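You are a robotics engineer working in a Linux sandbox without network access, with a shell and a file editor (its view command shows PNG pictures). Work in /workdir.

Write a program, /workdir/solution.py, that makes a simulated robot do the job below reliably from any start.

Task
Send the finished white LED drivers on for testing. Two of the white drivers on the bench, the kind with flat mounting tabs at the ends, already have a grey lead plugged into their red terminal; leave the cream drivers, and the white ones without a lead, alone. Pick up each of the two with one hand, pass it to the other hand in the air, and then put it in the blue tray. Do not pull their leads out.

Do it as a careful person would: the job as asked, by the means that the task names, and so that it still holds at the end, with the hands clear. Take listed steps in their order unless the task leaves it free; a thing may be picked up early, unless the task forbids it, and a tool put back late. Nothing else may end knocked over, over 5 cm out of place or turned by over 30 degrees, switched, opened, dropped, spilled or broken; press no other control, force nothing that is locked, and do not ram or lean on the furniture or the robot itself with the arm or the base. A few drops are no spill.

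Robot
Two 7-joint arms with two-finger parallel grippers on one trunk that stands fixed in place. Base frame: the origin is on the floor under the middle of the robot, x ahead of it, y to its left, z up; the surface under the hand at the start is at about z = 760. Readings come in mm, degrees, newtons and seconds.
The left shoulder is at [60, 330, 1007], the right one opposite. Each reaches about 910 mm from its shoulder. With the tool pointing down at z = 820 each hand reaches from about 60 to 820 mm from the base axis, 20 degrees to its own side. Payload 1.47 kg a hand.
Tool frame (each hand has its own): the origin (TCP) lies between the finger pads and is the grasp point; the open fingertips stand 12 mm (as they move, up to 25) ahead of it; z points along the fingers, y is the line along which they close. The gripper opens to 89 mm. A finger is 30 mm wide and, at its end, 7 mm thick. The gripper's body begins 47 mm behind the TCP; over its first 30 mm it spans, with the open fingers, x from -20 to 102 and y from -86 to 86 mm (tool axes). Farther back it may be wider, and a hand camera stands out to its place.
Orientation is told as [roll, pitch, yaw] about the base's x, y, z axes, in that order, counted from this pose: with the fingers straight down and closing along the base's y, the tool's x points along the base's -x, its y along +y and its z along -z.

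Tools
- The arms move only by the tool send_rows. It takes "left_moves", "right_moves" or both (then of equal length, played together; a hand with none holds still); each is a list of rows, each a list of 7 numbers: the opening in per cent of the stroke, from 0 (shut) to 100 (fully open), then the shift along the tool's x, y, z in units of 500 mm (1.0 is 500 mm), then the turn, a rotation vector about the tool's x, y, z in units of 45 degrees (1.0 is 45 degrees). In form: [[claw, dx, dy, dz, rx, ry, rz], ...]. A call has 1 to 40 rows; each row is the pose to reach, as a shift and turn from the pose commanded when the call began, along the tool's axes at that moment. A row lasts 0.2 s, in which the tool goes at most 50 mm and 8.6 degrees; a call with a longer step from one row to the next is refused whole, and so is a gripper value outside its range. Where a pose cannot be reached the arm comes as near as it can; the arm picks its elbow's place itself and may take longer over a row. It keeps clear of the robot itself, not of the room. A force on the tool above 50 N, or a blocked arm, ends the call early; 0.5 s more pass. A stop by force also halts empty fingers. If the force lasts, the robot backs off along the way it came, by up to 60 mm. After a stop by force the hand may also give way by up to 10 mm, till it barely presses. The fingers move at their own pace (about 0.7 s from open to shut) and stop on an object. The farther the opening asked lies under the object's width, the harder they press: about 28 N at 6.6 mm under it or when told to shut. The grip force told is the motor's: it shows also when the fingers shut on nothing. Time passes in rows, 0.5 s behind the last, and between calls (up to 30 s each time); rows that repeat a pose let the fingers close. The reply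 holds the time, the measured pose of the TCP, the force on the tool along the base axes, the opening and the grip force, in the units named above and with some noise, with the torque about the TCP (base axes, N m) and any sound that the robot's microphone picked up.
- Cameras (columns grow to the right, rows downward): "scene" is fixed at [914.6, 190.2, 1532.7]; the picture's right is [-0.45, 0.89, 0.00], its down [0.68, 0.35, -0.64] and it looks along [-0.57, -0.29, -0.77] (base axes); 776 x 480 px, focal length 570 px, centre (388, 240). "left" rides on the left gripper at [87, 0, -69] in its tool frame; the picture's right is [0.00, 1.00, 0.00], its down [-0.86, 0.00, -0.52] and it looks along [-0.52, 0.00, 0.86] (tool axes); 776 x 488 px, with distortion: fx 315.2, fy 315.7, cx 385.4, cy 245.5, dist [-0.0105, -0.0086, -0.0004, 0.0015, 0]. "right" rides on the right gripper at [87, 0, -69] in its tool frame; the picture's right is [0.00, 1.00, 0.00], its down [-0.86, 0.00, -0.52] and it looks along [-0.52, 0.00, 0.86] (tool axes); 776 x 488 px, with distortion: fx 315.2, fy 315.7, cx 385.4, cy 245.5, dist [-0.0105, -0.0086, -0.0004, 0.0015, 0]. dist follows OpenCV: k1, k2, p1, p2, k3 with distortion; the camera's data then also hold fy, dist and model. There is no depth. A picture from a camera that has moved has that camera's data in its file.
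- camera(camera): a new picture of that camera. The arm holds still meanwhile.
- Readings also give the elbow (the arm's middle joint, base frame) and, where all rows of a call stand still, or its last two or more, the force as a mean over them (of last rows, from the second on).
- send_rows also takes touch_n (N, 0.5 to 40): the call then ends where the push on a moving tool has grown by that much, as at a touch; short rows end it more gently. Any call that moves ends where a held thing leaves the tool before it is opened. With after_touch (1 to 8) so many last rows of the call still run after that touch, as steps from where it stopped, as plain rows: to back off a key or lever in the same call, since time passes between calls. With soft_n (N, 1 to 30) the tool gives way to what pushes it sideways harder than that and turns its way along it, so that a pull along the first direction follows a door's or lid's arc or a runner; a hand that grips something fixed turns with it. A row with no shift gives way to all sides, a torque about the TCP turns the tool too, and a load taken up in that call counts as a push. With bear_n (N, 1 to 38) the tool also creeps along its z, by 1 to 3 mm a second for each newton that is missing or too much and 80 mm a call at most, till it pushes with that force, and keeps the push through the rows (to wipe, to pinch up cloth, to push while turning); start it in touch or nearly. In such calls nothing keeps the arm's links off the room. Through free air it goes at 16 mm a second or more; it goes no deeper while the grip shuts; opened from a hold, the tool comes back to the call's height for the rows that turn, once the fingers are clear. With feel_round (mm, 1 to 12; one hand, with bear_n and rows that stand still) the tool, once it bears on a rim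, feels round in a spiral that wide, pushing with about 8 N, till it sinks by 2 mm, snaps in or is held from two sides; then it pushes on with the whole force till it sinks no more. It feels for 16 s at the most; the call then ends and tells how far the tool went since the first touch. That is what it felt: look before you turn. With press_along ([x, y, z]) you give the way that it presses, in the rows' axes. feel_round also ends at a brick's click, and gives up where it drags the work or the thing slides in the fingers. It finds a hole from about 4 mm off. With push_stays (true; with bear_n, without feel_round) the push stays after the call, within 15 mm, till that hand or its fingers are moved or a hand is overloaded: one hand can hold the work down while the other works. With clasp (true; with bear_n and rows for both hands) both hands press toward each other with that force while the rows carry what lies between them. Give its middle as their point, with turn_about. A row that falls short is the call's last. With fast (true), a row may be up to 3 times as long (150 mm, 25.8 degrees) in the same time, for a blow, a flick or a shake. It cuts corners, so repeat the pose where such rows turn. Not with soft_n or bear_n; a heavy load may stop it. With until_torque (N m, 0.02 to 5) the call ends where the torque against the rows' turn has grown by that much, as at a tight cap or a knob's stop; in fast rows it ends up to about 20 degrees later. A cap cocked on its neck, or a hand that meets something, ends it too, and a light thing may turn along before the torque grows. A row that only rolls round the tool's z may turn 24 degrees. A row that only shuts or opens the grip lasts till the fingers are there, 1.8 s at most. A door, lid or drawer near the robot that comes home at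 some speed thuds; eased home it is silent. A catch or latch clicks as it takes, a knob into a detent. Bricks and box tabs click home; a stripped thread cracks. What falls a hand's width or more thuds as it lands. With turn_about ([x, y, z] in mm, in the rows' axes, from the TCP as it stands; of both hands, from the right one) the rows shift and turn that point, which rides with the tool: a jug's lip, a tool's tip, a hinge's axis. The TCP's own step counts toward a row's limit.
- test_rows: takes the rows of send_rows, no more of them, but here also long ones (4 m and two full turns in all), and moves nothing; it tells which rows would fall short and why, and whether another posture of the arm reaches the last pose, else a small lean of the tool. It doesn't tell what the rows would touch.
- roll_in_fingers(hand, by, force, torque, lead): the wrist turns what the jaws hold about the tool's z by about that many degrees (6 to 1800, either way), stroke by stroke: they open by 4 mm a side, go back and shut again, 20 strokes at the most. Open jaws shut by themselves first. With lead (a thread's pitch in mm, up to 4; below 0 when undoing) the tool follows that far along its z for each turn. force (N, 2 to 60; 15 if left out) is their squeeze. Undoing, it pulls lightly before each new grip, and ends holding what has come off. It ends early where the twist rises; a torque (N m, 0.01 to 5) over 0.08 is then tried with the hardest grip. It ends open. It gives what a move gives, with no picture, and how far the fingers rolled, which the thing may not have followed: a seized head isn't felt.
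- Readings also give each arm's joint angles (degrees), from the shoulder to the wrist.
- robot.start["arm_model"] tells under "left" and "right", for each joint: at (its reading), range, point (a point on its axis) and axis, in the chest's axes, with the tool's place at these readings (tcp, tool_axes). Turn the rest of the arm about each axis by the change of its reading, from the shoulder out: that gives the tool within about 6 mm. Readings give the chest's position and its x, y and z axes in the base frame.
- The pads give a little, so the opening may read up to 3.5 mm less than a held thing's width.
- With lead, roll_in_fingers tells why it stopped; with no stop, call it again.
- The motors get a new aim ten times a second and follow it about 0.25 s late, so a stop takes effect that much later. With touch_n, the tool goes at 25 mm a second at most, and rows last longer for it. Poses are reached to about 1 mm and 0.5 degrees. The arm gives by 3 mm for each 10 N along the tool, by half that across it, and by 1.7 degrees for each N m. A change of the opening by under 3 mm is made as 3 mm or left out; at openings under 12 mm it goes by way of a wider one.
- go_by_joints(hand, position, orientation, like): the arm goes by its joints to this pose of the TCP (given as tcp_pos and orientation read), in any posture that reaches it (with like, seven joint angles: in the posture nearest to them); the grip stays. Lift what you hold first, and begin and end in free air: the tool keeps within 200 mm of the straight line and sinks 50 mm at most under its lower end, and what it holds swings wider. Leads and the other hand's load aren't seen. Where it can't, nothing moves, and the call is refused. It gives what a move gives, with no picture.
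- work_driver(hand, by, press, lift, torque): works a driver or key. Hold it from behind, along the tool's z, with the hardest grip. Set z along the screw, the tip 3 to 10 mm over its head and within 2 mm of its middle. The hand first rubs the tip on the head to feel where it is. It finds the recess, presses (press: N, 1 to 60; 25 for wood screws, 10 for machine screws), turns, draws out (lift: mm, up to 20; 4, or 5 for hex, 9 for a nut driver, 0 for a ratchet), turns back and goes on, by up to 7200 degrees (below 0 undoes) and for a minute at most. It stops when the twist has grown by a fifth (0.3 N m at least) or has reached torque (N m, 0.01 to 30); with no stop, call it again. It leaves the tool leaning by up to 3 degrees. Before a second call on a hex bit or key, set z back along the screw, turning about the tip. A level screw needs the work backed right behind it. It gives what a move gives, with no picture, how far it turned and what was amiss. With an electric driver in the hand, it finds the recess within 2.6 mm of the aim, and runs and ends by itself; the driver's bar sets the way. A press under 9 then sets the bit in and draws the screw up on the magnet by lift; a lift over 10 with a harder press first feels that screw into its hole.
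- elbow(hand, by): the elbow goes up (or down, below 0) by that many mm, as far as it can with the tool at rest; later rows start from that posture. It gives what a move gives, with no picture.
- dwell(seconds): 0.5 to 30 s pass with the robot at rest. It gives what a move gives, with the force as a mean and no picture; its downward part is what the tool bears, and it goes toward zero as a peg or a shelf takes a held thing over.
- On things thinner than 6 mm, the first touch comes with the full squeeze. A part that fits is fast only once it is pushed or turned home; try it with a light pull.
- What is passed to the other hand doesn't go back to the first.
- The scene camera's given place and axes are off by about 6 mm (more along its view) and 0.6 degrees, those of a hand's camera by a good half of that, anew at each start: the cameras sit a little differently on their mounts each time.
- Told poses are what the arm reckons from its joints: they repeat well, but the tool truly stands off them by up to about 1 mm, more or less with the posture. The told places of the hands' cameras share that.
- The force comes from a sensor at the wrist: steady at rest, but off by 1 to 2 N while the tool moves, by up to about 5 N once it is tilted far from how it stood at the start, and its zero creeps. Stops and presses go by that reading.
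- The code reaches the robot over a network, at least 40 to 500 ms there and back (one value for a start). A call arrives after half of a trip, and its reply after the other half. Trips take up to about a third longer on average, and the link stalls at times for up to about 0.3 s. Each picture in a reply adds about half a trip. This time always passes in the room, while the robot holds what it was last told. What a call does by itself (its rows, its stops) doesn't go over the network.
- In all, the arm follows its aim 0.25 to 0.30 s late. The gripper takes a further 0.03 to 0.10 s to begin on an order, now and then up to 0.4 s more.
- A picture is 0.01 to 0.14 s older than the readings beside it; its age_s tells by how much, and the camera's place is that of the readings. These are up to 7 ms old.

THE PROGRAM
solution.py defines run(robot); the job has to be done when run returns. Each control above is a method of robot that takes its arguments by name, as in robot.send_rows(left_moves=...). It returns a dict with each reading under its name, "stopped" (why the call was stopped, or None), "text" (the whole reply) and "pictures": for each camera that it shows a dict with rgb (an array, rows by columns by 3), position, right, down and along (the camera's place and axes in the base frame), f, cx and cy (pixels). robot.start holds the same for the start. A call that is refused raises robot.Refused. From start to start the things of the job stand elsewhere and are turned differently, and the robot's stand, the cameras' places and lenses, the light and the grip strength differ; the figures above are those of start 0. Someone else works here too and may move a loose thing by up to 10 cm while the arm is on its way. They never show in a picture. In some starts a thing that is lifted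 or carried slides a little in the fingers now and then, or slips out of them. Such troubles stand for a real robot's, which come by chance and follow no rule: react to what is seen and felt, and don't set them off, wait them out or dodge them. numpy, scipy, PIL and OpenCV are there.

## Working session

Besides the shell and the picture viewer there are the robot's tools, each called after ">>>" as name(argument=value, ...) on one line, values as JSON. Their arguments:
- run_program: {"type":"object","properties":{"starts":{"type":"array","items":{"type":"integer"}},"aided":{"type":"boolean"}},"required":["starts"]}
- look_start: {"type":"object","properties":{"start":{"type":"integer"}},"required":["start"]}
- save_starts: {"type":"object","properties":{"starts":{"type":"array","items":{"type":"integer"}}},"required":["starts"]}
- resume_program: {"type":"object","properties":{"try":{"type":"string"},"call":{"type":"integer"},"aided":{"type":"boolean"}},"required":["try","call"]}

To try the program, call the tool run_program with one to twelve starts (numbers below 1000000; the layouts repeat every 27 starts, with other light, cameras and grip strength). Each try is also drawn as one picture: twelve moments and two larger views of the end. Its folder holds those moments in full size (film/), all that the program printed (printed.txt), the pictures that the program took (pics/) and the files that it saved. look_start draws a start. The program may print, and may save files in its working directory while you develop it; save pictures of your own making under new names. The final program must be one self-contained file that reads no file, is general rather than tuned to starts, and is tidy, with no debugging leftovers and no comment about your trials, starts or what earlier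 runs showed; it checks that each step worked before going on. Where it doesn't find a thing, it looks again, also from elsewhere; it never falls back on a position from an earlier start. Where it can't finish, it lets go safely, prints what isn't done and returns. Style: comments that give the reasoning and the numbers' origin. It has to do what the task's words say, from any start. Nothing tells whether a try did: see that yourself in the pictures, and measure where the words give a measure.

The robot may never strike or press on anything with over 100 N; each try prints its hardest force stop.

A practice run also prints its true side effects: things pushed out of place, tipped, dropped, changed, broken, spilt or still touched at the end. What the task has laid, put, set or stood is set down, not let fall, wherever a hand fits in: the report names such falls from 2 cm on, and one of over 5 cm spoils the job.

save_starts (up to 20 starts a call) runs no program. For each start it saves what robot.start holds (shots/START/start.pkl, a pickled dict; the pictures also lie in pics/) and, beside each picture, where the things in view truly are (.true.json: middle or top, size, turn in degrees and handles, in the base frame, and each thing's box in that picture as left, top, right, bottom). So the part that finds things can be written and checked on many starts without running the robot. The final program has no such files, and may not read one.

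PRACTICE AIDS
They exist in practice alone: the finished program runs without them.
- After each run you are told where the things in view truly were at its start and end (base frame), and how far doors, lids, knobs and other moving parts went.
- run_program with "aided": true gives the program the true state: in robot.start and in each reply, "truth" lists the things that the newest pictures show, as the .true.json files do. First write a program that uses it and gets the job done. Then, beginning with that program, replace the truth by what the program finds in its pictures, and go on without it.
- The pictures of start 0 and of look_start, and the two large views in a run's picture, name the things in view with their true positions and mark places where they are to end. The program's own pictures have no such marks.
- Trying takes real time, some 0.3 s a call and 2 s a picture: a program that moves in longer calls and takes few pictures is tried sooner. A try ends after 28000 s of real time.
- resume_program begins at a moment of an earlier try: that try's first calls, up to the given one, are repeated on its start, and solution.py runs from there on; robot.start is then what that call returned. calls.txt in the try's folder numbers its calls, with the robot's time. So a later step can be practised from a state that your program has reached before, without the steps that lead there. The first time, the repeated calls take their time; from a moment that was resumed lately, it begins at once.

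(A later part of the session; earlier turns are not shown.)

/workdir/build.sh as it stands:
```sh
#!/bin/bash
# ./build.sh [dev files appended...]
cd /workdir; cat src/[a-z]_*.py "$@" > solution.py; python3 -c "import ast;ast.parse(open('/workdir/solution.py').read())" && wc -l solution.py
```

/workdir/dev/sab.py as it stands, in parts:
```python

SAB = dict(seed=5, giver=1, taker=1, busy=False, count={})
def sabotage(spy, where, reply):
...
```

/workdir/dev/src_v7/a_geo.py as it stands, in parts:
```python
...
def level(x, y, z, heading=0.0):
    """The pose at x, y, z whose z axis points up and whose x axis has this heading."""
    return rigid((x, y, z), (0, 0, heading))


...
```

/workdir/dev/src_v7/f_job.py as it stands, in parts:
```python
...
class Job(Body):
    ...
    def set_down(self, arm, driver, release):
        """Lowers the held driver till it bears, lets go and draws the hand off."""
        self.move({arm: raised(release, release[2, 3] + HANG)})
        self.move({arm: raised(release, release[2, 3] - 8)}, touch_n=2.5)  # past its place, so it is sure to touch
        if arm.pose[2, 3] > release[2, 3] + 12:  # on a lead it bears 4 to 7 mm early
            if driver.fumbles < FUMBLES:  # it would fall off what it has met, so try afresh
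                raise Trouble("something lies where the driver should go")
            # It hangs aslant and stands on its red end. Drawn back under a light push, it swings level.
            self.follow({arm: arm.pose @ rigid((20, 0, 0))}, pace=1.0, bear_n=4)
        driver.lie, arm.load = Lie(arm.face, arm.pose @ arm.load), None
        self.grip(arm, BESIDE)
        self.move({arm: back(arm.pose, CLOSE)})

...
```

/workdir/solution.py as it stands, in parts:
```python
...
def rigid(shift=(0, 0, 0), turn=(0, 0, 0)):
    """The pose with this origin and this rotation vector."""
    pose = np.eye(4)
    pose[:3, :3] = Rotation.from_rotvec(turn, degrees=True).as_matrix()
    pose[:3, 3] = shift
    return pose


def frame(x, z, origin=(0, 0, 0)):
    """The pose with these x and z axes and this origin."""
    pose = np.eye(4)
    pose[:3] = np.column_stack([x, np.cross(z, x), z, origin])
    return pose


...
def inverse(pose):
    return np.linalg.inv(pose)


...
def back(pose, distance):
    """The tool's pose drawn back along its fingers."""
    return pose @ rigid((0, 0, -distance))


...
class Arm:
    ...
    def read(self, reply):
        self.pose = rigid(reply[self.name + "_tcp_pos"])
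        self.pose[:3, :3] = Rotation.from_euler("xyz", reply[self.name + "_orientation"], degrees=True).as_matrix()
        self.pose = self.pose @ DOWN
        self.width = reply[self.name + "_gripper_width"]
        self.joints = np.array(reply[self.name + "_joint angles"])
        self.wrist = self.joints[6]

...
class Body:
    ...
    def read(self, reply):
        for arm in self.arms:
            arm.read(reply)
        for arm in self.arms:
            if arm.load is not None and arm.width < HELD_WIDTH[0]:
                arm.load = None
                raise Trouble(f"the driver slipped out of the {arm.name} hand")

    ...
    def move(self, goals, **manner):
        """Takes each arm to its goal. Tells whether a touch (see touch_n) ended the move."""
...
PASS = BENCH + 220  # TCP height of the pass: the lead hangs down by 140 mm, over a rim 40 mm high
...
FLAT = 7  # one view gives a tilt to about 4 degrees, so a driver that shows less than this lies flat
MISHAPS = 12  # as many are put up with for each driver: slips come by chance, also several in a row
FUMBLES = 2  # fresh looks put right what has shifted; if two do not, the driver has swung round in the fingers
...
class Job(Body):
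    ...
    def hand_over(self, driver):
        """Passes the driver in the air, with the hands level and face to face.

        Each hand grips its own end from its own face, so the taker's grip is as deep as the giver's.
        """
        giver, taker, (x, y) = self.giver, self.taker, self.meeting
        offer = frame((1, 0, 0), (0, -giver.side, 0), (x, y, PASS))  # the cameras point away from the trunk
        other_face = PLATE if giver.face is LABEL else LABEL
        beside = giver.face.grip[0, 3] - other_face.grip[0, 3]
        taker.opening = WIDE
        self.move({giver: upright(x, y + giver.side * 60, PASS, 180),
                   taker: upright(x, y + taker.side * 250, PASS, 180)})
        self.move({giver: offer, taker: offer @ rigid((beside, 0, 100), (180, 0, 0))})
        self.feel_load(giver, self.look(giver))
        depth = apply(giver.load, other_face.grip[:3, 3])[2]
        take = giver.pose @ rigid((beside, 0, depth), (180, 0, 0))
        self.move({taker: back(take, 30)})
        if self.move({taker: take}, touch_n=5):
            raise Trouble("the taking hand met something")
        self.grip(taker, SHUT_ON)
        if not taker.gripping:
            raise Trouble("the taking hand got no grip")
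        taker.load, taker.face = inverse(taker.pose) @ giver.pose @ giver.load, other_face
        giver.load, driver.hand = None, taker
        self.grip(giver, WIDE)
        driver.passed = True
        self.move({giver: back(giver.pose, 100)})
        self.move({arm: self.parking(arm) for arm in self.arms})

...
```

```bash
cd /workdir && python3 dev/ev.py 040_start121 && head -14 runs/040_start121/log.txt | cut -c1-180
```

```text
#1 driver slipped out of the right hand. #26gripw20.8 #29gripw30.0 12_r:Lt4m89l16e- 13_r:Lt3m9l17e- #39gripw35.6 
#40 driver slipped out of the right hand. 18_r:Lt4m91l16e- 19_r:Lt2m89l17e- #58gripw35.6 #66set_down 22_r:Lt9m81l31e- 22_r:Lt10m88l28e- 22_r:Pt6m92l1e- 
#71 Both drivers lie in the tray.
#1 t=546.0 send place>view_tray r[541.7,-416.2,950][0,-0,-59] w30.7 F[0,-1,1] J[95,-48,-84,110,-49,80,-96] 
PRINT Setback: the driver slipped out of the right hand.
#2 t=547.5 send draw_back>grip r[541.9,-416,950.1][0,-0,-59] w43.9 F[0,-1,1] J[95,-48,-84,110,-49,80,-95] 
#3 t=551.7 send draw_back>park r[400,-399.7,1000][-0,0,180] w43.9 F[0,-1,1] J[46,-39,-46,134,-27,76,14] 
#4 pic 00_r find_again>survey
#5 t=553.7 send find_again>survey r[541.9,-416.2,980.1][0,0,144] w88.8 F[0,-1,1] J[55,8,-69,110,8,66,19] 
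#6 pic 01_r find_again>survey
#7 t=557.1 send find_again>survey r[541.4,-416.2,979.4][-0,0,-126] w88.8 F[0,-1,1] J[43,5,-56,110,5,66,-67] 
#8 pic 02_r find_again>survey
#9 t=560.7 send find_again>survey r[541.5,-416.4,979.7][-0,0,-36] w88.8 F[0,-1,1] J[35,4,-46,110,3,66,-156] 
#10 pic 03_r find_again>survey
     tray ([541.6, -416.7], 30.8)
     seen PLATE [600.2, -415.6, 770.1] hd 125 tilt 2 m 0.91 lead 0.3 err None
     seen PLATE [600.5, -416.4, 773.9] hd 125 tilt 6 m 0.91 lead 0.3 err None
```

```bash
cd /workdir && ./build.sh dev/spy.py && python3 - <<'E'
s=open('solution.py').read()
a="        self.move({taker: back(take, 30)})\n"
assert a in s
s=s.replace(a,"        take = take @ rigid((11, 0, 0), (0, -50, 0))\n"+a)
b="inverse(taker.pose) @ giver.pose @ giver.load, other_face"
assert b in s
s=s.replace(b,"inverse(other_face.grip), other_face")
open('solution.py','w').write(s)
E
```

```text
1366 solution.py
```

>>> run_program(starts=[2,5])

```text
start 2: the program ran to its end; ended at 865 s after 414 calls; force stops 0; side effects: none; picture: runs/041_start2/film.png
truly, at the start (base frame, mm): wired flanged led driver middle [505.0, 127.0, 770.0], turned -137.0 degrees; tray wired top [506.0, -69.0, 763.0], turned -40.0 degrees; wired flanged led driver middle [582.0, 222.0, 770.0], turned 147.0 degrees; flanged led driver middle [634.0, 335.0, 874.0], turned 30.0 degrees; flanged led driver middle [605.0, 302.0, 833.0], turned 27.0 degrees; flanged led driver middle [633.0, 337.0, 853.0], turned 30.0 degrees; flanged led driver middle [603.0, 305.0, 812.0], turned 28.0 degrees; flanged led driver middle [633.0, 336.0, 833.0], turned 30.0 degrees; flanged led driver middle [670.0, 350.0, 874.0], turned 30.0 degrees; lead cable middle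 [522.0, 195.0, 772.0], turned to 1.6 degrees (shut 0.0, open 75.0); flanged led driver middle [604.0, 303.0, 791.0], turned 28.0 degrees; lead plug middle [551.0, 238.0, 766.0], turned to 0.4 degrees (shut 0.0, open 75.0); output lead middle [502.0, 166.0, 772.0], turned -137.0 degrees; flanged led driver middle [632.0, 338.0, 812.0], turned 31.0 degrees; flanged led driver middle [668.0, 353.0, 853.0], turned 29.0 degrees; terminal release button middle [493.0, 153.0, 775.0], slid to -0.0 (shut 0.0, open 2.0)
truly, at the end (base frame, mm): wired flanged led driver middle [475.0, 147.0, 770.0], turned -135.0 degrees; tray wired top [506.0, -69.0, 763.0], turned -40.0 degrees; wired flanged led driver middle [595.0, 37.0, 773.0], turned -135.0 degrees; terminal screwdriver middle [469.0, 489.0, 768.0], turned 60.0 degrees; flanged led driver middle [634.0, 335.0, 874.0], turned 30.0 degrees; flanged led driver middle [605.0, 302.0, 833.0], turned 27.0 degrees; flanged led driver middle [633.0, 337.0, 853.0], turned 30.0 degrees; led driver middle [566.0, 433.0, 770.0], turned -157.0 degrees; flanged led driver middle [603.0, 305.0, 812.0], turned 28.0 degrees; flanged led driver middle [633.0, 336.0, 833.0], turned 30.0 degrees; lead plug middle [520.0, 259.0, 766.0], turned to 0.6 degrees (shut 0.0, open 75.0); flanged led driver middle [670.0, 350.0, 874.0], turned 30.0 degrees; flanged led driver middle [632.0, 338.0, 812.0], turned 31.0 degrees; flanged led driver middle [604.0, 303.0, 791.0], turned 28.0 degrees; lead cable middle [491.0, 215.0, 772.0], turned to 1.5 degrees (shut 0.0, open 75.0); flanged led driver middle [668.0, 353.0, 853.0], turned 29.0 degrees
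truly, parts that move: lead cable turns from 0 (shut) to 75 (open) degrees: 1.6 at the start, 1.2 to 3.2 on the way, 1.5 at the end; lead plug turns from 0 (shut) to 75 (open) degrees: 0.4 at the start, 0.4 to 1 on the way, 0.6 at the end; terminal release button slides from 0 (shut) to 2 (open) mm: -0 at the start, -0 to -0 on the way, -0 at the end; lead plug turns from 0 (shut) to 75 (open) degrees: 0.4 at the start, 0.4 to 0.4 on the way, 0.4 at the end; lead plug turns from 0 (shut) to 75 (open) degrees: -0.9 at the start, -0.9 to 0.1 on the way, 0.1 at the end; lead plug turns from 0 (shut) to 75 (open) degrees: -0.9 at the start, -0.9 to -0.8 on the way, -0.8 at the end; lead plug turns from 0 (shut) to 75 (open) degrees: -1.4 at the start, -1.4 to -1.3 on the way, -1.3 at the end; lead cable turns from 0 (shut) to 75 (open) degrees: 1.6 at the start, 1.5 to 1.6 on the way, 1.5 at the end
Setback: the right arm did not get where it should (out of reach).
Setback: the right arm did not get where it should (out of reach).
Setback: the right arm did not get where it should (out of reach).
Setback: the right arm did not get where it should (out of reach).
Setback: the right arm did not get where it should (out of reach).
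Setback: the right arm did not get where it should (out of reach).
Setback: the right arm did not get where it should (out of reach).
Setback: the right arm did not get where it should (out of reach).
Setback: the right arm did not get where it should (out of reach).
Setback: the right arm did not get where it should (out of reach).
Setback: the right arm did not get where it should (out of reach).
Setback: the right arm did not get where it should (out of reach).
Setback: the right arm did not get where it should (out of reach).
Setback: the right arm did not get where it should (out of reach).
Setback: the right arm did not get where it should (out of reach).
Setback: the right arm did not get where it should (out of reach).
Setback: the right arm did not get where it should (out of reach).
Setback: the right arm did not get where it should (out of reach).
Setback: the right arm did not get where it should (out of reach).
Setback: the right arm did not get where it should (out of reach).
Setback: the right arm did not get where it should (out of reach).
Setback: the right arm did not get where it should (out of reach).
Setback: the right arm did not get where it should (out of reach).
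Setback: the right arm did not get where it should (out of reach).
Not done: 2 of the two drivers not set down in the tray.

start 5: the program ran to its end; ended at 865 s after 413 calls; force stops 0; side effects: none; picture: runs/041_start5/film.png
truly, at the start (base frame, mm): wired flanged led driver middle [505.0, 127.0, 770.0], turned -137.0 degrees; tray wired top [475.0, -333.0, 763.0], turned 69.0 degrees; wired flanged led driver middle [582.0, 222.0, 770.0], turned 147.0 degrees; TO TEST tray middle [475.0, -333.0, 780.0], turned 69.0 degrees; lead plug middle [451.0, 51.0, 764.0], turned to -0.7 degrees (shut 0.0, open 75.0); terminal release button middle [493.0, 153.0, 775.0], slid to -0.0 (shut 0.0, open 2.0); lead plug middle [512.0, 86.0, 769.0], turned to -1.4 degrees (shut 0.0, open 75.0); lead plug middle [503.0, 64.0, 766.0], turned to -0.2 degrees (shut 0.0, open 75.0); output lead middle [502.0, 166.0, 772.0], turned -137.0 degrees; lead cable middle [498.0, 74.0, 762.0], turned to -0.6 degrees (shut 0.0, open 75.0); lead plug middle [532.0, 55.0, 768.0], turned to -0.5 degrees (shut 0.0, open 75.0); output lead middle [536.0, 88.0, 762.0], turned -68.0 degrees; lead cable middle [522.0, 195.0, 772.0], turned to 1.6 degrees (shut 0.0, open 75.0); lead cable middle [549.0, 90.0, 765.0], turned to -0.2 degrees (shut 0.0, open 75.0); lead plug middle [549.0, 76.0, 764.0], turned to 0.0 degrees (shut 0.0, open 75.0); lead plug middle [542.0, 144.0, 764.0], turned to -0.9 degrees (shut 0.0, open 75.0)
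truly, at the end (base frame, mm): wired flanged led driver middle [465.0, -151.0, 770.0], turned -180.0 degrees; tray wired top [475.0, -333.0, 763.0], turned 69.0 degrees; wired flanged led driver middle [475.0, 149.0, 770.0], turned -135.0 degrees; terminal screwdriver middle [469.0, 489.0, 768.0], turned 60.0 degrees; TO TEST tray middle [475.0, -333.0, 780.0], turned 69.0 degrees; flanged led driver middle [634.0, 335.0, 874.0], turned 30.0 degrees; flanged led driver middle [605.0, 302.0, 833.0], turned 27.0 degrees; flanged led driver middle [603.0, 305.0, 812.0], turned 28.0 degrees; flanged led driver middle [604.0, 303.0, 791.0], turned 28.0 degrees; lead plug middle [530.0, 250.0, 765.0], turned to 0.4 degrees (shut 0.0, open 75.0); lead cable middle [494.0, 212.0, 770.0], turned to 0.9 degrees (shut 0.0, open 75.0); output lead middle [471.0, 188.0, 770.0], turned -135.0 degrees; flanged led driver middle [633.0, 336.0, 791.0], turned 30.0 degrees; flanged led driver middle [605.0, 302.0, 770.0], turned 28.0 degrees; terminal release button middle [462.0, 175.0, 775.0], slid to -0.0 (shut 0.0, open 2.0); flanged led driver middle [631.0, 340.0, 770.0], turned 30.0 degrees
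truly, parts that move: lead plug turns from 0 (shut) to 75 (open) degrees: -0.7 at the start, -0.7 to -0.6 on the way, -0.6 at the end; terminal release button slides from 0 (shut) to 2 (open) mm: -0 at the start, -0 to -0 on the way, -0 at the end; lead plug turns from 0 (shut) to 75 (open) degrees: -1.4 at the start, -1.4 to -1.4 on the way, -1.4 at the end; lead plug turns from 0 (shut) to 75 (open) degrees: -0.2 at the start, -0.2 to -0.2 on the way, -0.2 at the end; lead cable turns from 0 (shut) to 75 (open) degrees: -0.6 at the start, -0.6 to -0.6 on the way, -0.6 at the end; lead plug turns from 0 (shut) to 75 (open) degrees: -0.5 at the start, -0.5 to -0.5 on the way, -0.5 at the end; lead cable turns from 0 (shut) to 75 (open) degrees: 1.6 at the start, 1.5 to 1.6 on the way, 1.5 at the end; lead cable turns from 0 (shut) to 75 (open) degrees: -0.2 at the start, -0.2 to -0.2 on the way, -0.2 at the end
Setback: the right arm did not get where it should (out of reach).
Setback: the right arm did not get where it should (out of reach).
Setback: the right arm did not get where it should (out of reach).
Setback: the right arm did not get where it should (out of reach).
Setback: the right arm did not get where it should (out of reach).
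Setback: the right arm did not get where it should (out of reach).
Setback: the right arm did not get where it should (out of reach).
Setback: the right arm did not get where it should (out of reach).
Setback: the right arm did not get where it should (out of reach).
Setback: the right arm did not get where it should (out of reach).
Setback: the right arm did not get where it should (out of reach).
Setback: the right arm did not get where it should (out of reach).
Setback: the right arm did not get where it should (out of reach).
Setback: the right arm did not get where it should (out of reach).
Setback: the right arm did not get where it should (out of reach).
Setback: the right arm did not get where it should (out of reach).
Setback: the right arm did not get where it should (out of reach).
Setback: the right arm did not get where it should (out of reach).
Setback: the right arm did not get where it should (out of reach).
Setback: the right arm did not get where it should (out of reach).
Setback: the right arm did not get where it should (out of reach).
Setback: the right arm did not get where it should (out of reach).
Setback: the right arm did not get where it should (out of reach).
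Setback: the right arm did not get where it should (out of reach).
Not done: 2 of the two drivers not set down in the tray.
```

```bash
cd /workdir && grep -n "hand_over" runs/041_start2/log.txt | head -8 | cut -c1-260
```

```text
48:#36 t=71.7 send hand_over l[543.9,-0.6,980.8][0,0,180] w35.6 F[0,-0,-0] J[84,47,-77,82,45,86,8] r[543.8,-309.6,979.8][0,-0,-180] w54.8 F[-0,0,-0] J[-14,2,17,111,0,65,3] 
49:#37 t=75.2 send hand_over l[542.7,-59.8,980.3][90,0,180] w35.6 F[0,0,-0] J[58,34,-47,114,119,97,-44] r[577.1,-161,980.6][-90,0,180] w54.8 F[0,-0,-0] J[-27,30,21,109,76,88,-47] 
50:#38 pic 13_l hand_over
52:#39 t=79.3 send hand_over r[605,-117.5,982.7][-74,24,-132] w54.8 F[0,-0,0] J[-4,76,26,20,42,124,-41] 
53:#40 t=80.2 send hand_over r[605.1,-117.7,982.8][-74,24,-132] w54.8 F[0,-0,-0] J[-4,76,26,20,42,124,-41] 
59:#45 t=92.4 send hand_over l[542.8,-0.1,980][0,0,180] w35.6 F[-0,-0,-1] J[37,21,-3,86,1,71,33] r[544.4,-310.1,980.3][0,-0,-180] w54.8 F[0,0,0] J[2,2,0,111,0,65,2] 
60:#46 t=96.0 send hand_over l[544,-60.4,980.5][90,-0,-180] w35.6 F[0,1,-1] J[7,26,12,113,100,73,-51] r[576.8,-160.7,980.5][-90,0,180] w54.8 F[0,0,0] J[-13,28,4,109,81,95,-48] 
61:#47 pic 14_l hand_over
```

```bash
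cd /workdir && python3 - <<'E'
s=open('solution.py').read()
a="        offer = frame((1, 0, 0), (0, -giver.side, 0), (x, y, PASS))"
assert a in s
s=s.replace(a,"        x = 410\n"+a).replace("MISHAPS = 12","MISHAPS = 5")
open('solution.py','w').write(s)
E
```

```text
(no output)
```

>>> run_program(starts=[5])

```text
start 5: the program ran to its end; ended at 253 s after 128 calls; force stops 0; side effects: none; picture: runs/042_start5/film.png
truly, at the start (base frame, mm): wired flanged led driver middle [505.0, 127.0, 770.0], turned -137.0 degrees; tray wired top [475.0, -333.0, 763.0], turned 69.0 degrees; wired flanged led driver middle [582.0, 222.0, 770.0], turned 147.0 degrees; TO TEST tray middle [475.0, -333.0, 780.0], turned 69.0 degrees; lead plug middle [451.0, 51.0, 764.0], turned to -0.7 degrees (shut 0.0, open 75.0); terminal release button middle [493.0, 153.0, 775.0], slid to -0.0 (shut 0.0, open 2.0); lead plug middle [512.0, 86.0, 769.0], turned to -1.4 degrees (shut 0.0, open 75.0); lead plug middle [503.0, 64.0, 766.0], turned to -0.2 degrees (shut 0.0, open 75.0); output lead middle [502.0, 166.0, 772.0], turned -137.0 degrees; lead cable middle [498.0, 74.0, 762.0], turned to -0.6 degrees (shut 0.0, open 75.0); lead plug middle [532.0, 55.0, 768.0], turned to -0.5 degrees (shut 0.0, open 75.0); output lead middle [536.0, 88.0, 762.0], turned -68.0 degrees; lead cable middle [522.0, 195.0, 772.0], turned to 1.6 degrees (shut 0.0, open 75.0); lead cable middle [549.0, 90.0, 765.0], turned to -0.2 degrees (shut 0.0, open 75.0); lead plug middle [549.0, 76.0, 764.0], turned to 0.0 degrees (shut 0.0, open 75.0); lead plug middle [542.0, 144.0, 764.0], turned to -0.9 degrees (shut 0.0, open 75.0)
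truly, at the end (base frame, mm): wired flanged led driver middle [521.0, -293.0, 774.0], turned 71.0 degrees; tray wired top [475.0, -333.0, 763.0], turned 69.0 degrees; wired flanged led driver middle [436.0, -367.0, 781.0], turned -112.0 degrees; terminal release button middle [464.0, -369.0, 783.0], slid to -0.0 (shut 0.0, open 2.0); output lead middle [473.0, -355.0, 787.0], turned -112.0 degrees; lead plug middle [438.0, -381.0, 768.0], turned to 1.6 degrees (shut 0.0, open 75.0); lead cable middle [485.0, -324.0, 786.0], turned to 2.2 degrees (shut 0.0, open 75.0); lead cable middle [467.0, -337.0, 769.0], turned to -7.5 degrees (shut 0.0, open 75.0); TO TEST tray middle [475.0, -333.0, 780.0], turned 69.0 degrees; output lead middle [485.0, -307.0, 773.0], turned 71.0 degrees; lead plug middle [507.0, -276.0, 790.0], turned to 0.5 degrees (shut 0.0, open 75.0); flanged led driver middle [634.0, 335.0, 874.0], turned 30.0 degrees; flanged led driver middle [605.0, 302.0, 833.0], turned 27.0 degrees; lead plug middle [542.0, 144.0, 764.0], turned to 0.1 degrees (shut 0.0, open 75.0); terminal screwdriver middle [710.0, -332.0, 768.0], turned -78.0 degrees; lead cable middle [595.0, 149.0, 763.0], turned to -0.6 degrees (shut 0.0, open 75.0)
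truly, parts that move: lead plug turns from 0 (shut) to 75 (open) degrees: -0.7 at the start, -0.7 to -0.6 on the way, -0.6 at the end; terminal release button slides from 0 (shut) to 2 (open) mm: -0 at the start, -0 to -0 on the way, -0 at the end; lead plug turns from 0 (shut) to 75 (open) degrees: -1.4 at the start, -1.4 to -1.4 on the way, -1.4 at the end; lead plug turns from 0 (shut) to 75 (open) degrees: -0.2 at the start, -0.2 to -0.2 on the way, -0.2 at the end; lead cable turns from 0 (shut) to 75 (open) degrees: -0.6 at the start, -0.6 to -0.6 on the way, -0.6 at the end; lead plug turns from 0 (shut) to 75 (open) degrees: -0.5 at the start, -0.5 to -0.5 on the way, -0.5 at the end; lead cable turns from 0 (shut) to 75 (open) degrees: 1.6 at the start, 1.5 to 1.6 on the way, 1.5 at the end; lead cable turns from 0 (shut) to 75 (open) degrees: -0.2 at the start, -0.3 to -0.2 on the way, -0.3 at the end
Setback: something lies where the driver should go.
Setback: something lies where the driver should go.
Setback: something lies where the driver should go.
Setback: something lies where the driver should go.
Both drivers lie in the tray.
```

```bash
cd /workdir && grep "set_down\|load\|PRINT" runs/042_start5/log.txt | sed 's/ J\[.*\]//' | cut -c1-130
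```

```text
     load ([10.1, 0.0, 15.4], [0.0, -3.0, 0.0])
     load None
#50 t=95.2 send place>set_down r[503.4,-295,863.1][0,-0,160] w36.9 F[0,0,-0] 
#51 t=97.5 send place>set_down r[502.9,-296.2,830.3][0,-0,160] w36.9 F[0,-0,0] ose now lies on the row's line, as far along as the
PRINT Setback: something lies where the driver should go.
     load None
#58 t=106.8 send place>set_down r[504,-294.6,863.7][0,0,160] w36.9 F[1,-0,-0] 
#59 t=109.1 send place>set_down r[504.1,-295.3,829.9][0,-0,160] w36.9 F[0,0,0] ose now lies on the row's line, as far along as the
PRINT Setback: something lies where the driver should go.
     load None
#66 t=118.4 send place>set_down r[502.8,-294.7,863.1][0,-0,160] w36.9 F[0,0,-0] 
#67 t=120.8 send place>set_down r[503.2,-295.2,829.6][0,-0,160] w36.9 F[0,-0,0] ose now lies on the row's line, as far along as th
#68 t=125.7 send place>set_down r[523.3,-301.3,829.5][0,-0,160] w36.9 F[-1,0,4] 
#69 t=127.1 send place>set_down>grip r[522.4,-302.2,827.5][0,-0,160] w44.0 F[1,0,0] 
#70 t=128.4 send place>set_down r[521.8,-302.4,875.7][0,0,160] w44.0 F[0,0,0] 
     load ([12.4, 0.0, 15.4], [0.0, -2.0, 0.0])
     load None
#98 t=186.5 send place>set_down r[453.1,-370.7,863.5][0,0,-20] w36.9 F[0,0,0] 
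#99 t=188.8 send place>set_down r[453,-370.9,829.8][0,0,-21] w36.9 F[0,-0,1] ose now lies on the row's line, as far along as the t
PRINT Setback: something lies where the driver should go.
     load None
#109 t=208.9 send place>set_down r[451.9,-370.6,862.8][0,0,-21] w36.9 F[0,0,-0] 
#110 t=211.2 send place>set_down r[452.3,-370.8,829.4][-0,-0,-20] w36.9 F[0,0,1] ose now lies on the row's line, as far along as t
PRINT Setback: something lies where the driver should go.
     load None
#119 t=228.2 send place>set_down r[453,-370.7,862.6][-0,0,-21] w36.9 F[0,0,-0] 
#120 t=230.6 send place>set_down r[452.6,-371.3,829.6][-0,-0,-21] w36.9 F[-0,0,1] ose now lies on the row's line, as far along as 
#121 t=235.6 send place>set_down r[434.7,-364.3,829.4][0,-0,-21] w36.9 F[1,-0,3] 
#122 t=237.1 send place>set_down>grip r[433.7,-364.1,826.9][0,0,-21] w44.0 F[0,-0,0] 
#123 t=238.4 send place>set_down r[433.9,-364.3,875.2][0,0,-21] w44.0 F[0,0,-0] 
PRINT Both drivers lie in the tray.
```

View /workdir/runs/042_start5/film.png

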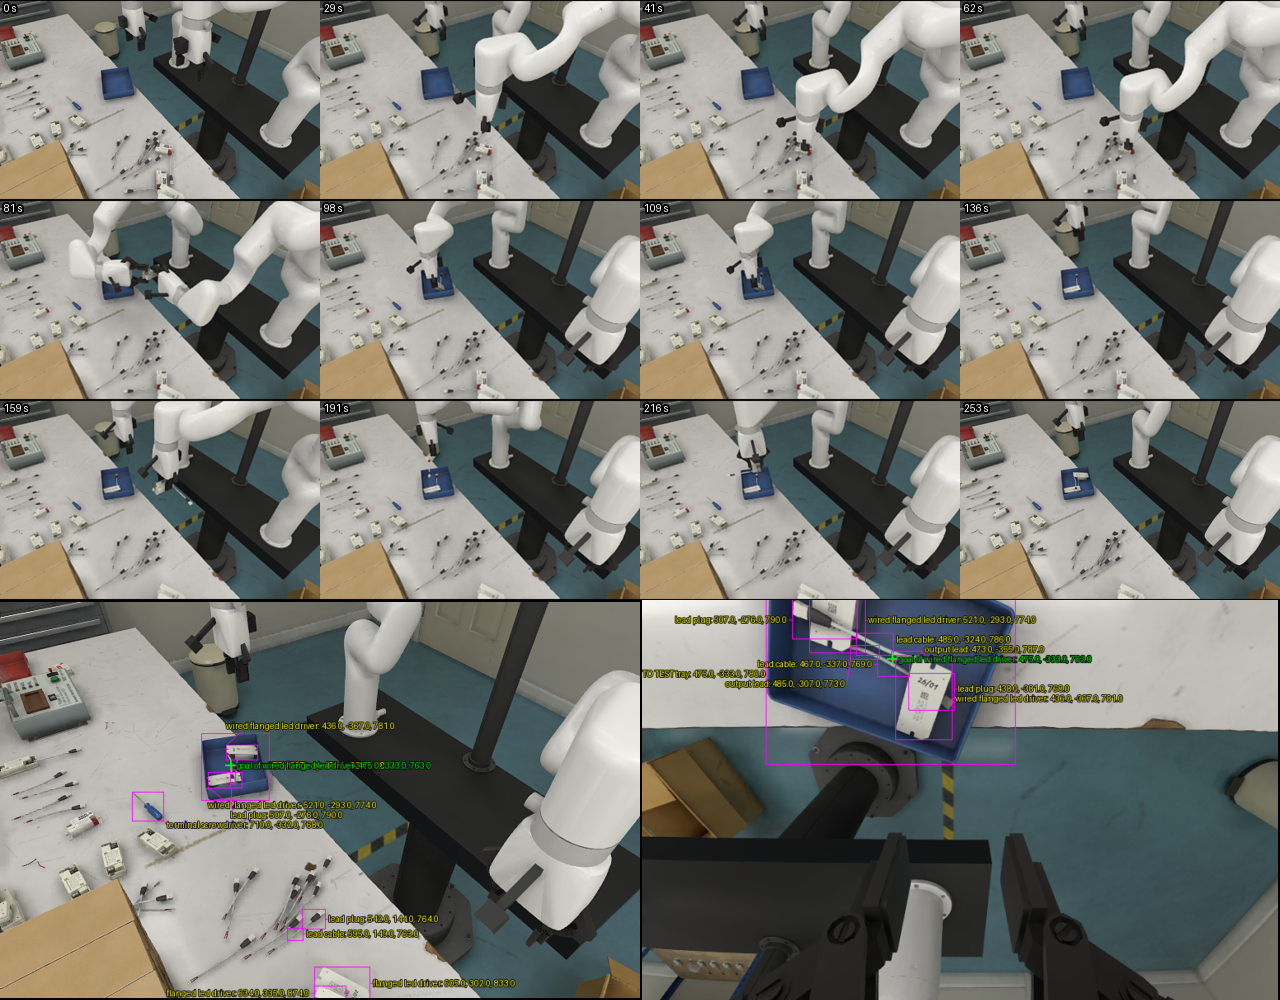

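```bash
cd /workdir && sed -i 's/pace=1.0, bear_n=4)/pace=1.0, bear_n=10)/' solution.py src/f_job.py && grep -n "bear_n" solution.py
```

```text
1067:            self.follow({arm: shift @ arm.pose}, pace=4.0, bear_n=5)  # the pads hold better than the bench
1236:            self.follow({arm: arm.pose @ rigid((20, 0, 0))}, pace=1.0, bear_n=10)
```

>>> run_program(starts=[5])

```text
start 5: the program ran to its end; ended at 253 s after 129 calls; force stops 0; side effects: none; picture: runs/043_start5/film.png
truly, at the start (base frame, mm): wired flanged led driver middle [505.0, 127.0, 770.0], turned -137.0 degrees; tray wired top [475.0, -333.0, 763.0], turned 69.0 degrees; wired flanged led driver middle [582.0, 222.0, 770.0], turned 147.0 degrees; TO TEST tray middle [475.0, -333.0, 780.0], turned 69.0 degrees; lead plug middle [451.0, 51.0, 764.0], turned to -0.7 degrees (shut 0.0, open 75.0); terminal release button middle [493.0, 153.0, 775.0], slid to -0.0 (shut 0.0, open 2.0); lead plug middle [512.0, 86.0, 769.0], turned to -1.4 degrees (shut 0.0, open 75.0); lead plug middle [503.0, 64.0, 766.0], turned to -0.2 degrees (shut 0.0, open 75.0); output lead middle [502.0, 166.0, 772.0], turned -137.0 degrees; lead cable middle [498.0, 74.0, 762.0], turned to -0.6 degrees (shut 0.0, open 75.0); lead plug middle [532.0, 55.0, 768.0], turned to -0.5 degrees (shut 0.0, open 75.0); output lead middle [536.0, 88.0, 762.0], turned -68.0 degrees; lead cable middle [522.0, 195.0, 772.0], turned to 1.6 degrees (shut 0.0, open 75.0); lead cable middle [549.0, 90.0, 765.0], turned to -0.2 degrees (shut 0.0, open 75.0); lead plug middle [549.0, 76.0, 764.0], turned to 0.0 degrees (shut 0.0, open 75.0); lead plug middle [542.0, 144.0, 764.0], turned to -0.9 degrees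 (shut 0.0, open 75.0)
truly, at the end (base frame, mm): wired flanged led driver middle [513.0, -294.0, 775.0], turned 74.0 degrees; tray wired top [475.0, -333.0, 763.0], turned 69.0 degrees; wired flanged led driver middle [453.0, -372.0, 782.0], turned -111.0 degrees; lead plug middle [436.0, -387.0, 768.0], turned to 2.2 degrees (shut 0.0, open 75.0); terminal release button middle [481.0, -373.0, 777.0], slid to -0.0 (shut 0.0, open 2.0); output lead middle [490.0, -360.0, 782.0], turned -111.0 degrees; lead cable middle [461.0, -340.0, 769.0], turned to -7.4 degrees (shut 0.0, open 75.0); lead cable middle [502.0, -329.0, 784.0], turned to 4.4 degrees (shut 0.0, open 75.0); TO TEST tray middle [475.0, -333.0, 780.0], turned 69.0 degrees; output lead middle [478.0, -310.0, 773.0], turned 74.0 degrees; lead plug middle [522.0, -280.0, 791.0], turned to -0.5 degrees (shut 0.0, open 75.0); flanged led driver middle [634.0, 335.0, 874.0], turned 30.0 degrees; flanged led driver middle [605.0, 302.0, 833.0], turned 27.0 degrees; lead plug middle [543.0, 144.0, 764.0], turned to 0.1 degrees (shut 0.0, open 75.0); terminal screwdriver middle [710.0, -332.0, 768.0], turned -78.0 degrees; lead cable middle [596.0, 149.0, 763.0], turned to -0.6 degrees (shut 0.0, open 75.0)
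truly, parts that move: lead plug turns from 0 (shut) to 75 (open) degrees: -0.7 at the start, -0.7 to -0.6 on the way, -0.6 at the end; terminal release button slides from 0 (shut) to 2 (open) mm: -0 at the start, -0 to -0 on the way, -0 at the end; lead plug turns from 0 (shut) to 75 (open) degrees: -1.4 at the start, -1.4 to -1.4 on the way, -1.4 at the end; lead plug turns from 0 (shut) to 75 (open) degrees: -0.2 at the start, -0.2 to -0.2 on the way, -0.2 at the end; lead cable turns from 0 (shut) to 75 (open) degrees: -0.6 at the start, -0.6 to -0.6 on the way, -0.6 at the end; lead plug turns from 0 (shut) to 75 (open) degrees: -0.5 at the start, -0.5 to -0.5 on the way, -0.5 at the end; lead cable turns from 0 (shut) to 75 (open) degrees: 1.6 at the start, 1.5 to 1.6 on the way, 1.5 at the end; lead cable turns from 0 (shut) to 75 (open) degrees: -0.2 at the start, -0.3 to -0.2 on the way, -0.3 at the end
Setback: something lies where the driver should go.
Setback: something lies where the driver should go.
Setback: something lies where the driver should go.
Setback: something lies where the driver should go.
Both drivers lie in the tray.
```

```bash
cd /workdir && grep "set_down\|load\|PRINT" runs/043_start5/log.txt | sed 's/ J\[.*\]//' | cut -c1-100
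```

```text
     load ([11.1, 0.0, 15.0], [0.0, -3.0, 0.0])
     load None
#49 t=94.6 send place>set_down r[503.6,-295.7,863][0,0,160] w36.9 F[0,-0,-0] 
#50 t=96.9 send place>set_down r[503.5,-295.9,831][0,0,160] w36.9 F[0,-0,0] ose now lies on the row'
PRINT Setback: something lies where the driver should go.
     load None
#57 t=106.1 send place>set_down r[504.3,-295.7,863.3][-0,-0,159] w36.9 F[0,0,0] 
#58 t=108.5 send place>set_down r[504.1,-295.1,830.3][0,0,159] w36.9 F[0,-0,0] ose now lies on the r
PRINT Setback: something lies where the driver should go.
     load None
#65 t=117.7 send place>set_down r[503.9,-295.7,862.8][0,0,160] w36.9 F[1,0,-0] 
#66 t=120.1 send place>set_down r[504,-295.2,830.3][0,0,160] w36.9 F[1,-0,0] ose now lies on the row
#67 t=124.9 send place>set_down r[523.4,-301.7,817.8][-0,-0,160] w36.9 F[-0,0,6] 
#68 t=126.8 send place>set_down>grip r[523.3,-301.8,817.8][-0,-0,160] w44.0 F[0,0,0] 
#69 t=128.1 send place>set_down r[521.7,-302.4,862.2][0,0,160] w44.0 F[1,0,-0] 
#70 t=129.1 send place>set_down r[523.8,-302.3,865.8][-0,-0,160] w44.0 F[0,-0,-0] 
     load ([12.0, 0.0, 15.1], [0.0, -3.0, 0.0])
     load None
#98 t=186.3 send place>set_down r[453.3,-371.8,863][0,0,-21] w36.9 F[0,0,-0] 
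#99 t=188.7 send place>set_down r[452.6,-371.9,829.1][0,0,-21] w36.9 F[0,-0,1] ose now lies on the r
PRINT Setback: something lies where the driver should go.
     load None
#109 t=208.7 send place>set_down r[452.8,-371.7,862.8][0,0,-21] w36.9 F[0,0,-0] 
#110 t=211.1 send place>set_down r[452.8,-370.8,828.9][0,0,-21] w36.9 F[0,-0,1] ose now lies on the 
PRINT Setback: something lies where the driver should go.
     load None
#119 t=227.9 send place>set_down r[452.7,-370.8,864][-0,-0,-21] w36.9 F[0,0,0] 
#120 t=230.3 send place>set_down r[452.1,-371.1,828.8][0,-0,-21] w36.9 F[0,0,0] ose now lies on the 
#121 t=235.4 send place>set_down r[437.1,-364.4,819.8][0,-1,-21] w36.9 F[1,-1,7] 
#122 t=237.3 send place>set_down>grip r[436.8,-364.2,819.6][0,-1,-21] w44.0 F[0,0,-0] 
#123 t=238.5 send place>set_down r[433.2,-363.9,863.4][0,0,-21] w44.0 F[0,0,-0] 
#124 t=239.6 send place>set_down r[436,-364,867.2][0,-1,-21] w44.0 F[0,0,0] 
PRINT Both drivers lie in the tray.
```

```bash
cd /workdir && sed -i 's/pace=1.0, bear_n=10)/pace=0.4, bear_n=12)/' solution.py src/f_job.py && grep -n "bear_n" solution.py
```

```text
1067:            self.follow({arm: shift @ arm.pose}, pace=4.0, bear_n=5)  # the pads hold better than the bench
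1236:            self.follow({arm: arm.pose @ rigid((20, 0, 0))}, pace=0.4, bear_n=12)
```

>>> run_program(starts=[5])

```text
start 5: the program ran to its end; ended at 286 s after 141 calls; force stops 0; side effects: none; picture: runs/044_start5/film.png
truly, at the start (base frame, mm): wired flanged led driver middle [505.0, 127.0, 770.0], turned -137.0 degrees; tray wired top [475.0, -333.0, 763.0], turned 69.0 degrees; wired flanged led driver middle [582.0, 222.0, 770.0], turned 147.0 degrees; TO TEST tray middle [475.0, -333.0, 780.0], turned 69.0 degrees; lead plug middle [451.0, 51.0, 764.0], turned to -0.7 degrees (shut 0.0, open 75.0); terminal release button middle [493.0, 153.0, 775.0], slid to -0.0 (shut 0.0, open 2.0); lead plug middle [512.0, 86.0, 769.0], turned to -1.4 degrees (shut 0.0, open 75.0); lead plug middle [503.0, 64.0, 766.0], turned to -0.2 degrees (shut 0.0, open 75.0); output lead middle [502.0, 166.0, 772.0], turned -137.0 degrees; lead cable middle [498.0, 74.0, 762.0], turned to -0.6 degrees (shut 0.0, open 75.0); lead plug middle [532.0, 55.0, 768.0], turned to -0.5 degrees (shut 0.0, open 75.0); output lead middle [536.0, 88.0, 762.0], turned -68.0 degrees; lead cable middle [522.0, 195.0, 772.0], turned to 1.6 degrees (shut 0.0, open 75.0); lead cable middle [549.0, 90.0, 765.0], turned to -0.2 degrees (shut 0.0, open 75.0); lead plug middle [549.0, 76.0, 764.0], turned to 0.0 degrees (shut 0.0, open 75.0); lead plug middle [542.0, 144.0, 764.0], turned to -0.9 degrees (shut 0.0, open 75.0)
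truly, at the end (base frame, mm): wired flanged led driver middle [506.0, -293.0, 775.0], turned 71.0 degrees; tray wired top [475.0, -333.0, 763.0], turned 70.0 degrees; wired flanged led driver middle [450.0, -371.0, 781.0], turned -112.0 degrees; lead plug middle [424.0, -382.0, 768.0], turned to 1.1 degrees (shut 0.0, open 75.0); terminal release button middle [477.0, -372.0, 773.0], slid to -0.0 (shut 0.0, open 2.0); output lead middle [487.0, -359.0, 778.0], turned -112.0 degrees; lead cable middle [452.0, -336.0, 769.0], turned to -6.5 degrees (shut 0.0, open 75.0); lead cable middle [499.0, -329.0, 782.0], turned to 5.1 degrees (shut 0.0, open 75.0); TO TEST tray middle [475.0, -333.0, 780.0], turned 70.0 degrees; output lead middle [470.0, -307.0, 773.0], turned 71.0 degrees; lead plug middle [521.0, -281.0, 794.0], turned to -0.7 degrees (shut 0.0, open 75.0); flanged led driver middle [634.0, 335.0, 874.0], turned 30.0 degrees; flanged led driver middle [605.0, 302.0, 833.0], turned 27.0 degrees; lead plug middle [542.0, 144.0, 764.0], turned to 0.1 degrees (shut 0.0, open 75.0); terminal screwdriver middle [710.0, -332.0, 768.0], turned -78.0 degrees; lead cable middle [595.0, 149.0, 763.0], turned to -0.6 degrees (shut 0.0, open 75.0)
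truly, parts that move: lead plug turns from 0 (shut) to 75 (open) degrees: -0.7 at the start, -0.7 to -0.6 on the way, -0.6 at the end; terminal release button slides from 0 (shut) to 2 (open) mm: -0 at the start, -0 to -0 on the way, -0 at the end; lead plug turns from 0 (shut) to 75 (open) degrees: -1.4 at the start, -1.4 to -1.4 on the way, -1.4 at the end; lead plug turns from 0 (shut) to 75 (open) degrees: -0.2 at the start, -0.2 to -0.2 on the way, -0.2 at the end; lead cable turns from 0 (shut) to 75 (open) degrees: -0.6 at the start, -0.6 to -0.6 on the way, -0.6 at the end; lead plug turns from 0 (shut) to 75 (open) degrees: -0.5 at the start, -0.5 to -0.5 on the way, -0.5 at the end; lead cable turns from 0 (shut) to 75 (open) degrees: 1.6 at the start, 1.6 to 1.6 on the way, 1.6 at the end; lead cable turns from 0 (shut) to 75 (open) degrees: -0.2 at the start, -0.3 to -0.2 on the way, -0.3 at the end
Setback: something lies where the driver should go.
Setback: something lies where the driver should go.
Setback: something lies where the driver should go.
Setback: something lies where the driver should go.
Setback: the driver is not seen lying in the tray.
Both drivers lie in the tray.
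```

```bash
cd /workdir && grep "set_down\|  tray" runs/044_start5/log.txt | sed 's/ J\[.*\]//' | cut -c1-90 | grep -v ",86[0-9]\|,83[01]"
```

```text
     tray ([475.3, -332.0], 69.5)
     tray ([475.7, -332.9], 69.8)
     tray ([475.0, -332.7], 69.5)
     tray ([475.8, -332.5], 69.6)
     tray ([474.9, -332.8], 69.5)
     tray ([476.1, -332.4], 69.7)
     tray ([475.1, -332.6], 69.6)
#68 t=124.8 send place>set_down r[514.9,-298.2,824.3][-0,0,160] w36.9 F[2,-2,10] 
#69 t=128.8 send place>set_down r[521.2,-300.2,815.4][-0,-0,160] w36.9 F[3,-1,9] 
#70 t=132.9 send place>set_down r[525.9,-301.7,796.8][0,0,160] w36.9 F[1,0,9] 
#71 t=134.8 send place>set_down>grip r[525.9,-301.8,796.9][0,0,160] w44.8 F[0,0,0] 
#72 t=136.0 send place>set_down r[523.5,-302.2,839.3][0,0,160] w44.8 F[0,-0,-0] 
#73 t=137.1 send place>set_down r[525.4,-301,845.4][0,0,160] w44.8 F[0,0,-0] 
     tray ([475.9, -332.2], 69.6)
     tray ([474.4, -331.9], 69.6)
     tray ([474.3, -331.4], 69.2)
     tray ([474.1, -331.6], 69.5)
     tray ([474.1, -331.4], 69.2)
     tray ([473.8, -331.6], 69.4)
     tray ([474.2, -331.6], 69.2)
#124 t=241.0 send place>set_down r[448.9,-369.5,828][0,-1,-21] w36.9 F[-2,-1,12] 
#125 t=245.0 send place>set_down r[441.6,-366.6,823.4][0,-1,-21] w36.9 F[-2,-1,10] 
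#126 t=249.1 send place>set_down r[434.9,-363.9,814.9][0,-1,-21] w36.9 F[-1,0,8] 
#127 t=251.0 send place>set_down>grip r[434.6,-363.8,814.7][0,-1,-21] w44.0 F[0,0,0] 
#128 t=252.2 send place>set_down r[432.7,-364.2,858.9][-0,0,-21] w44.0 F[0,-0,0] 
     tray ([474.6, -331.3], 69.5)
     tray ([475.2, -332.0], 69.5)
```

```bash
cd /workdir && python3 - <<'E'
p='src/f_job.py'; s=open(p).read()
a="            # It hangs aslant and stands on its red end. Drawn back under a light push, it swings level.\n"
assert a in s
s=s.replace(a,"            # It hangs aslant and stands on its red end. Drawn back slowly under a push, it swings toward\n"
"            # level: the pads resist that with some 9 N at its end.\n")
open(p,'w').write(s)
E
sed 's/seed=5, giver=1, taker=1/seed=11, giver=0, taker=1/' dev/sab.py > dev/sab2.py; ./build.sh dev/spy.py dev/sab2.py
```

```text
1396 solution.py
```

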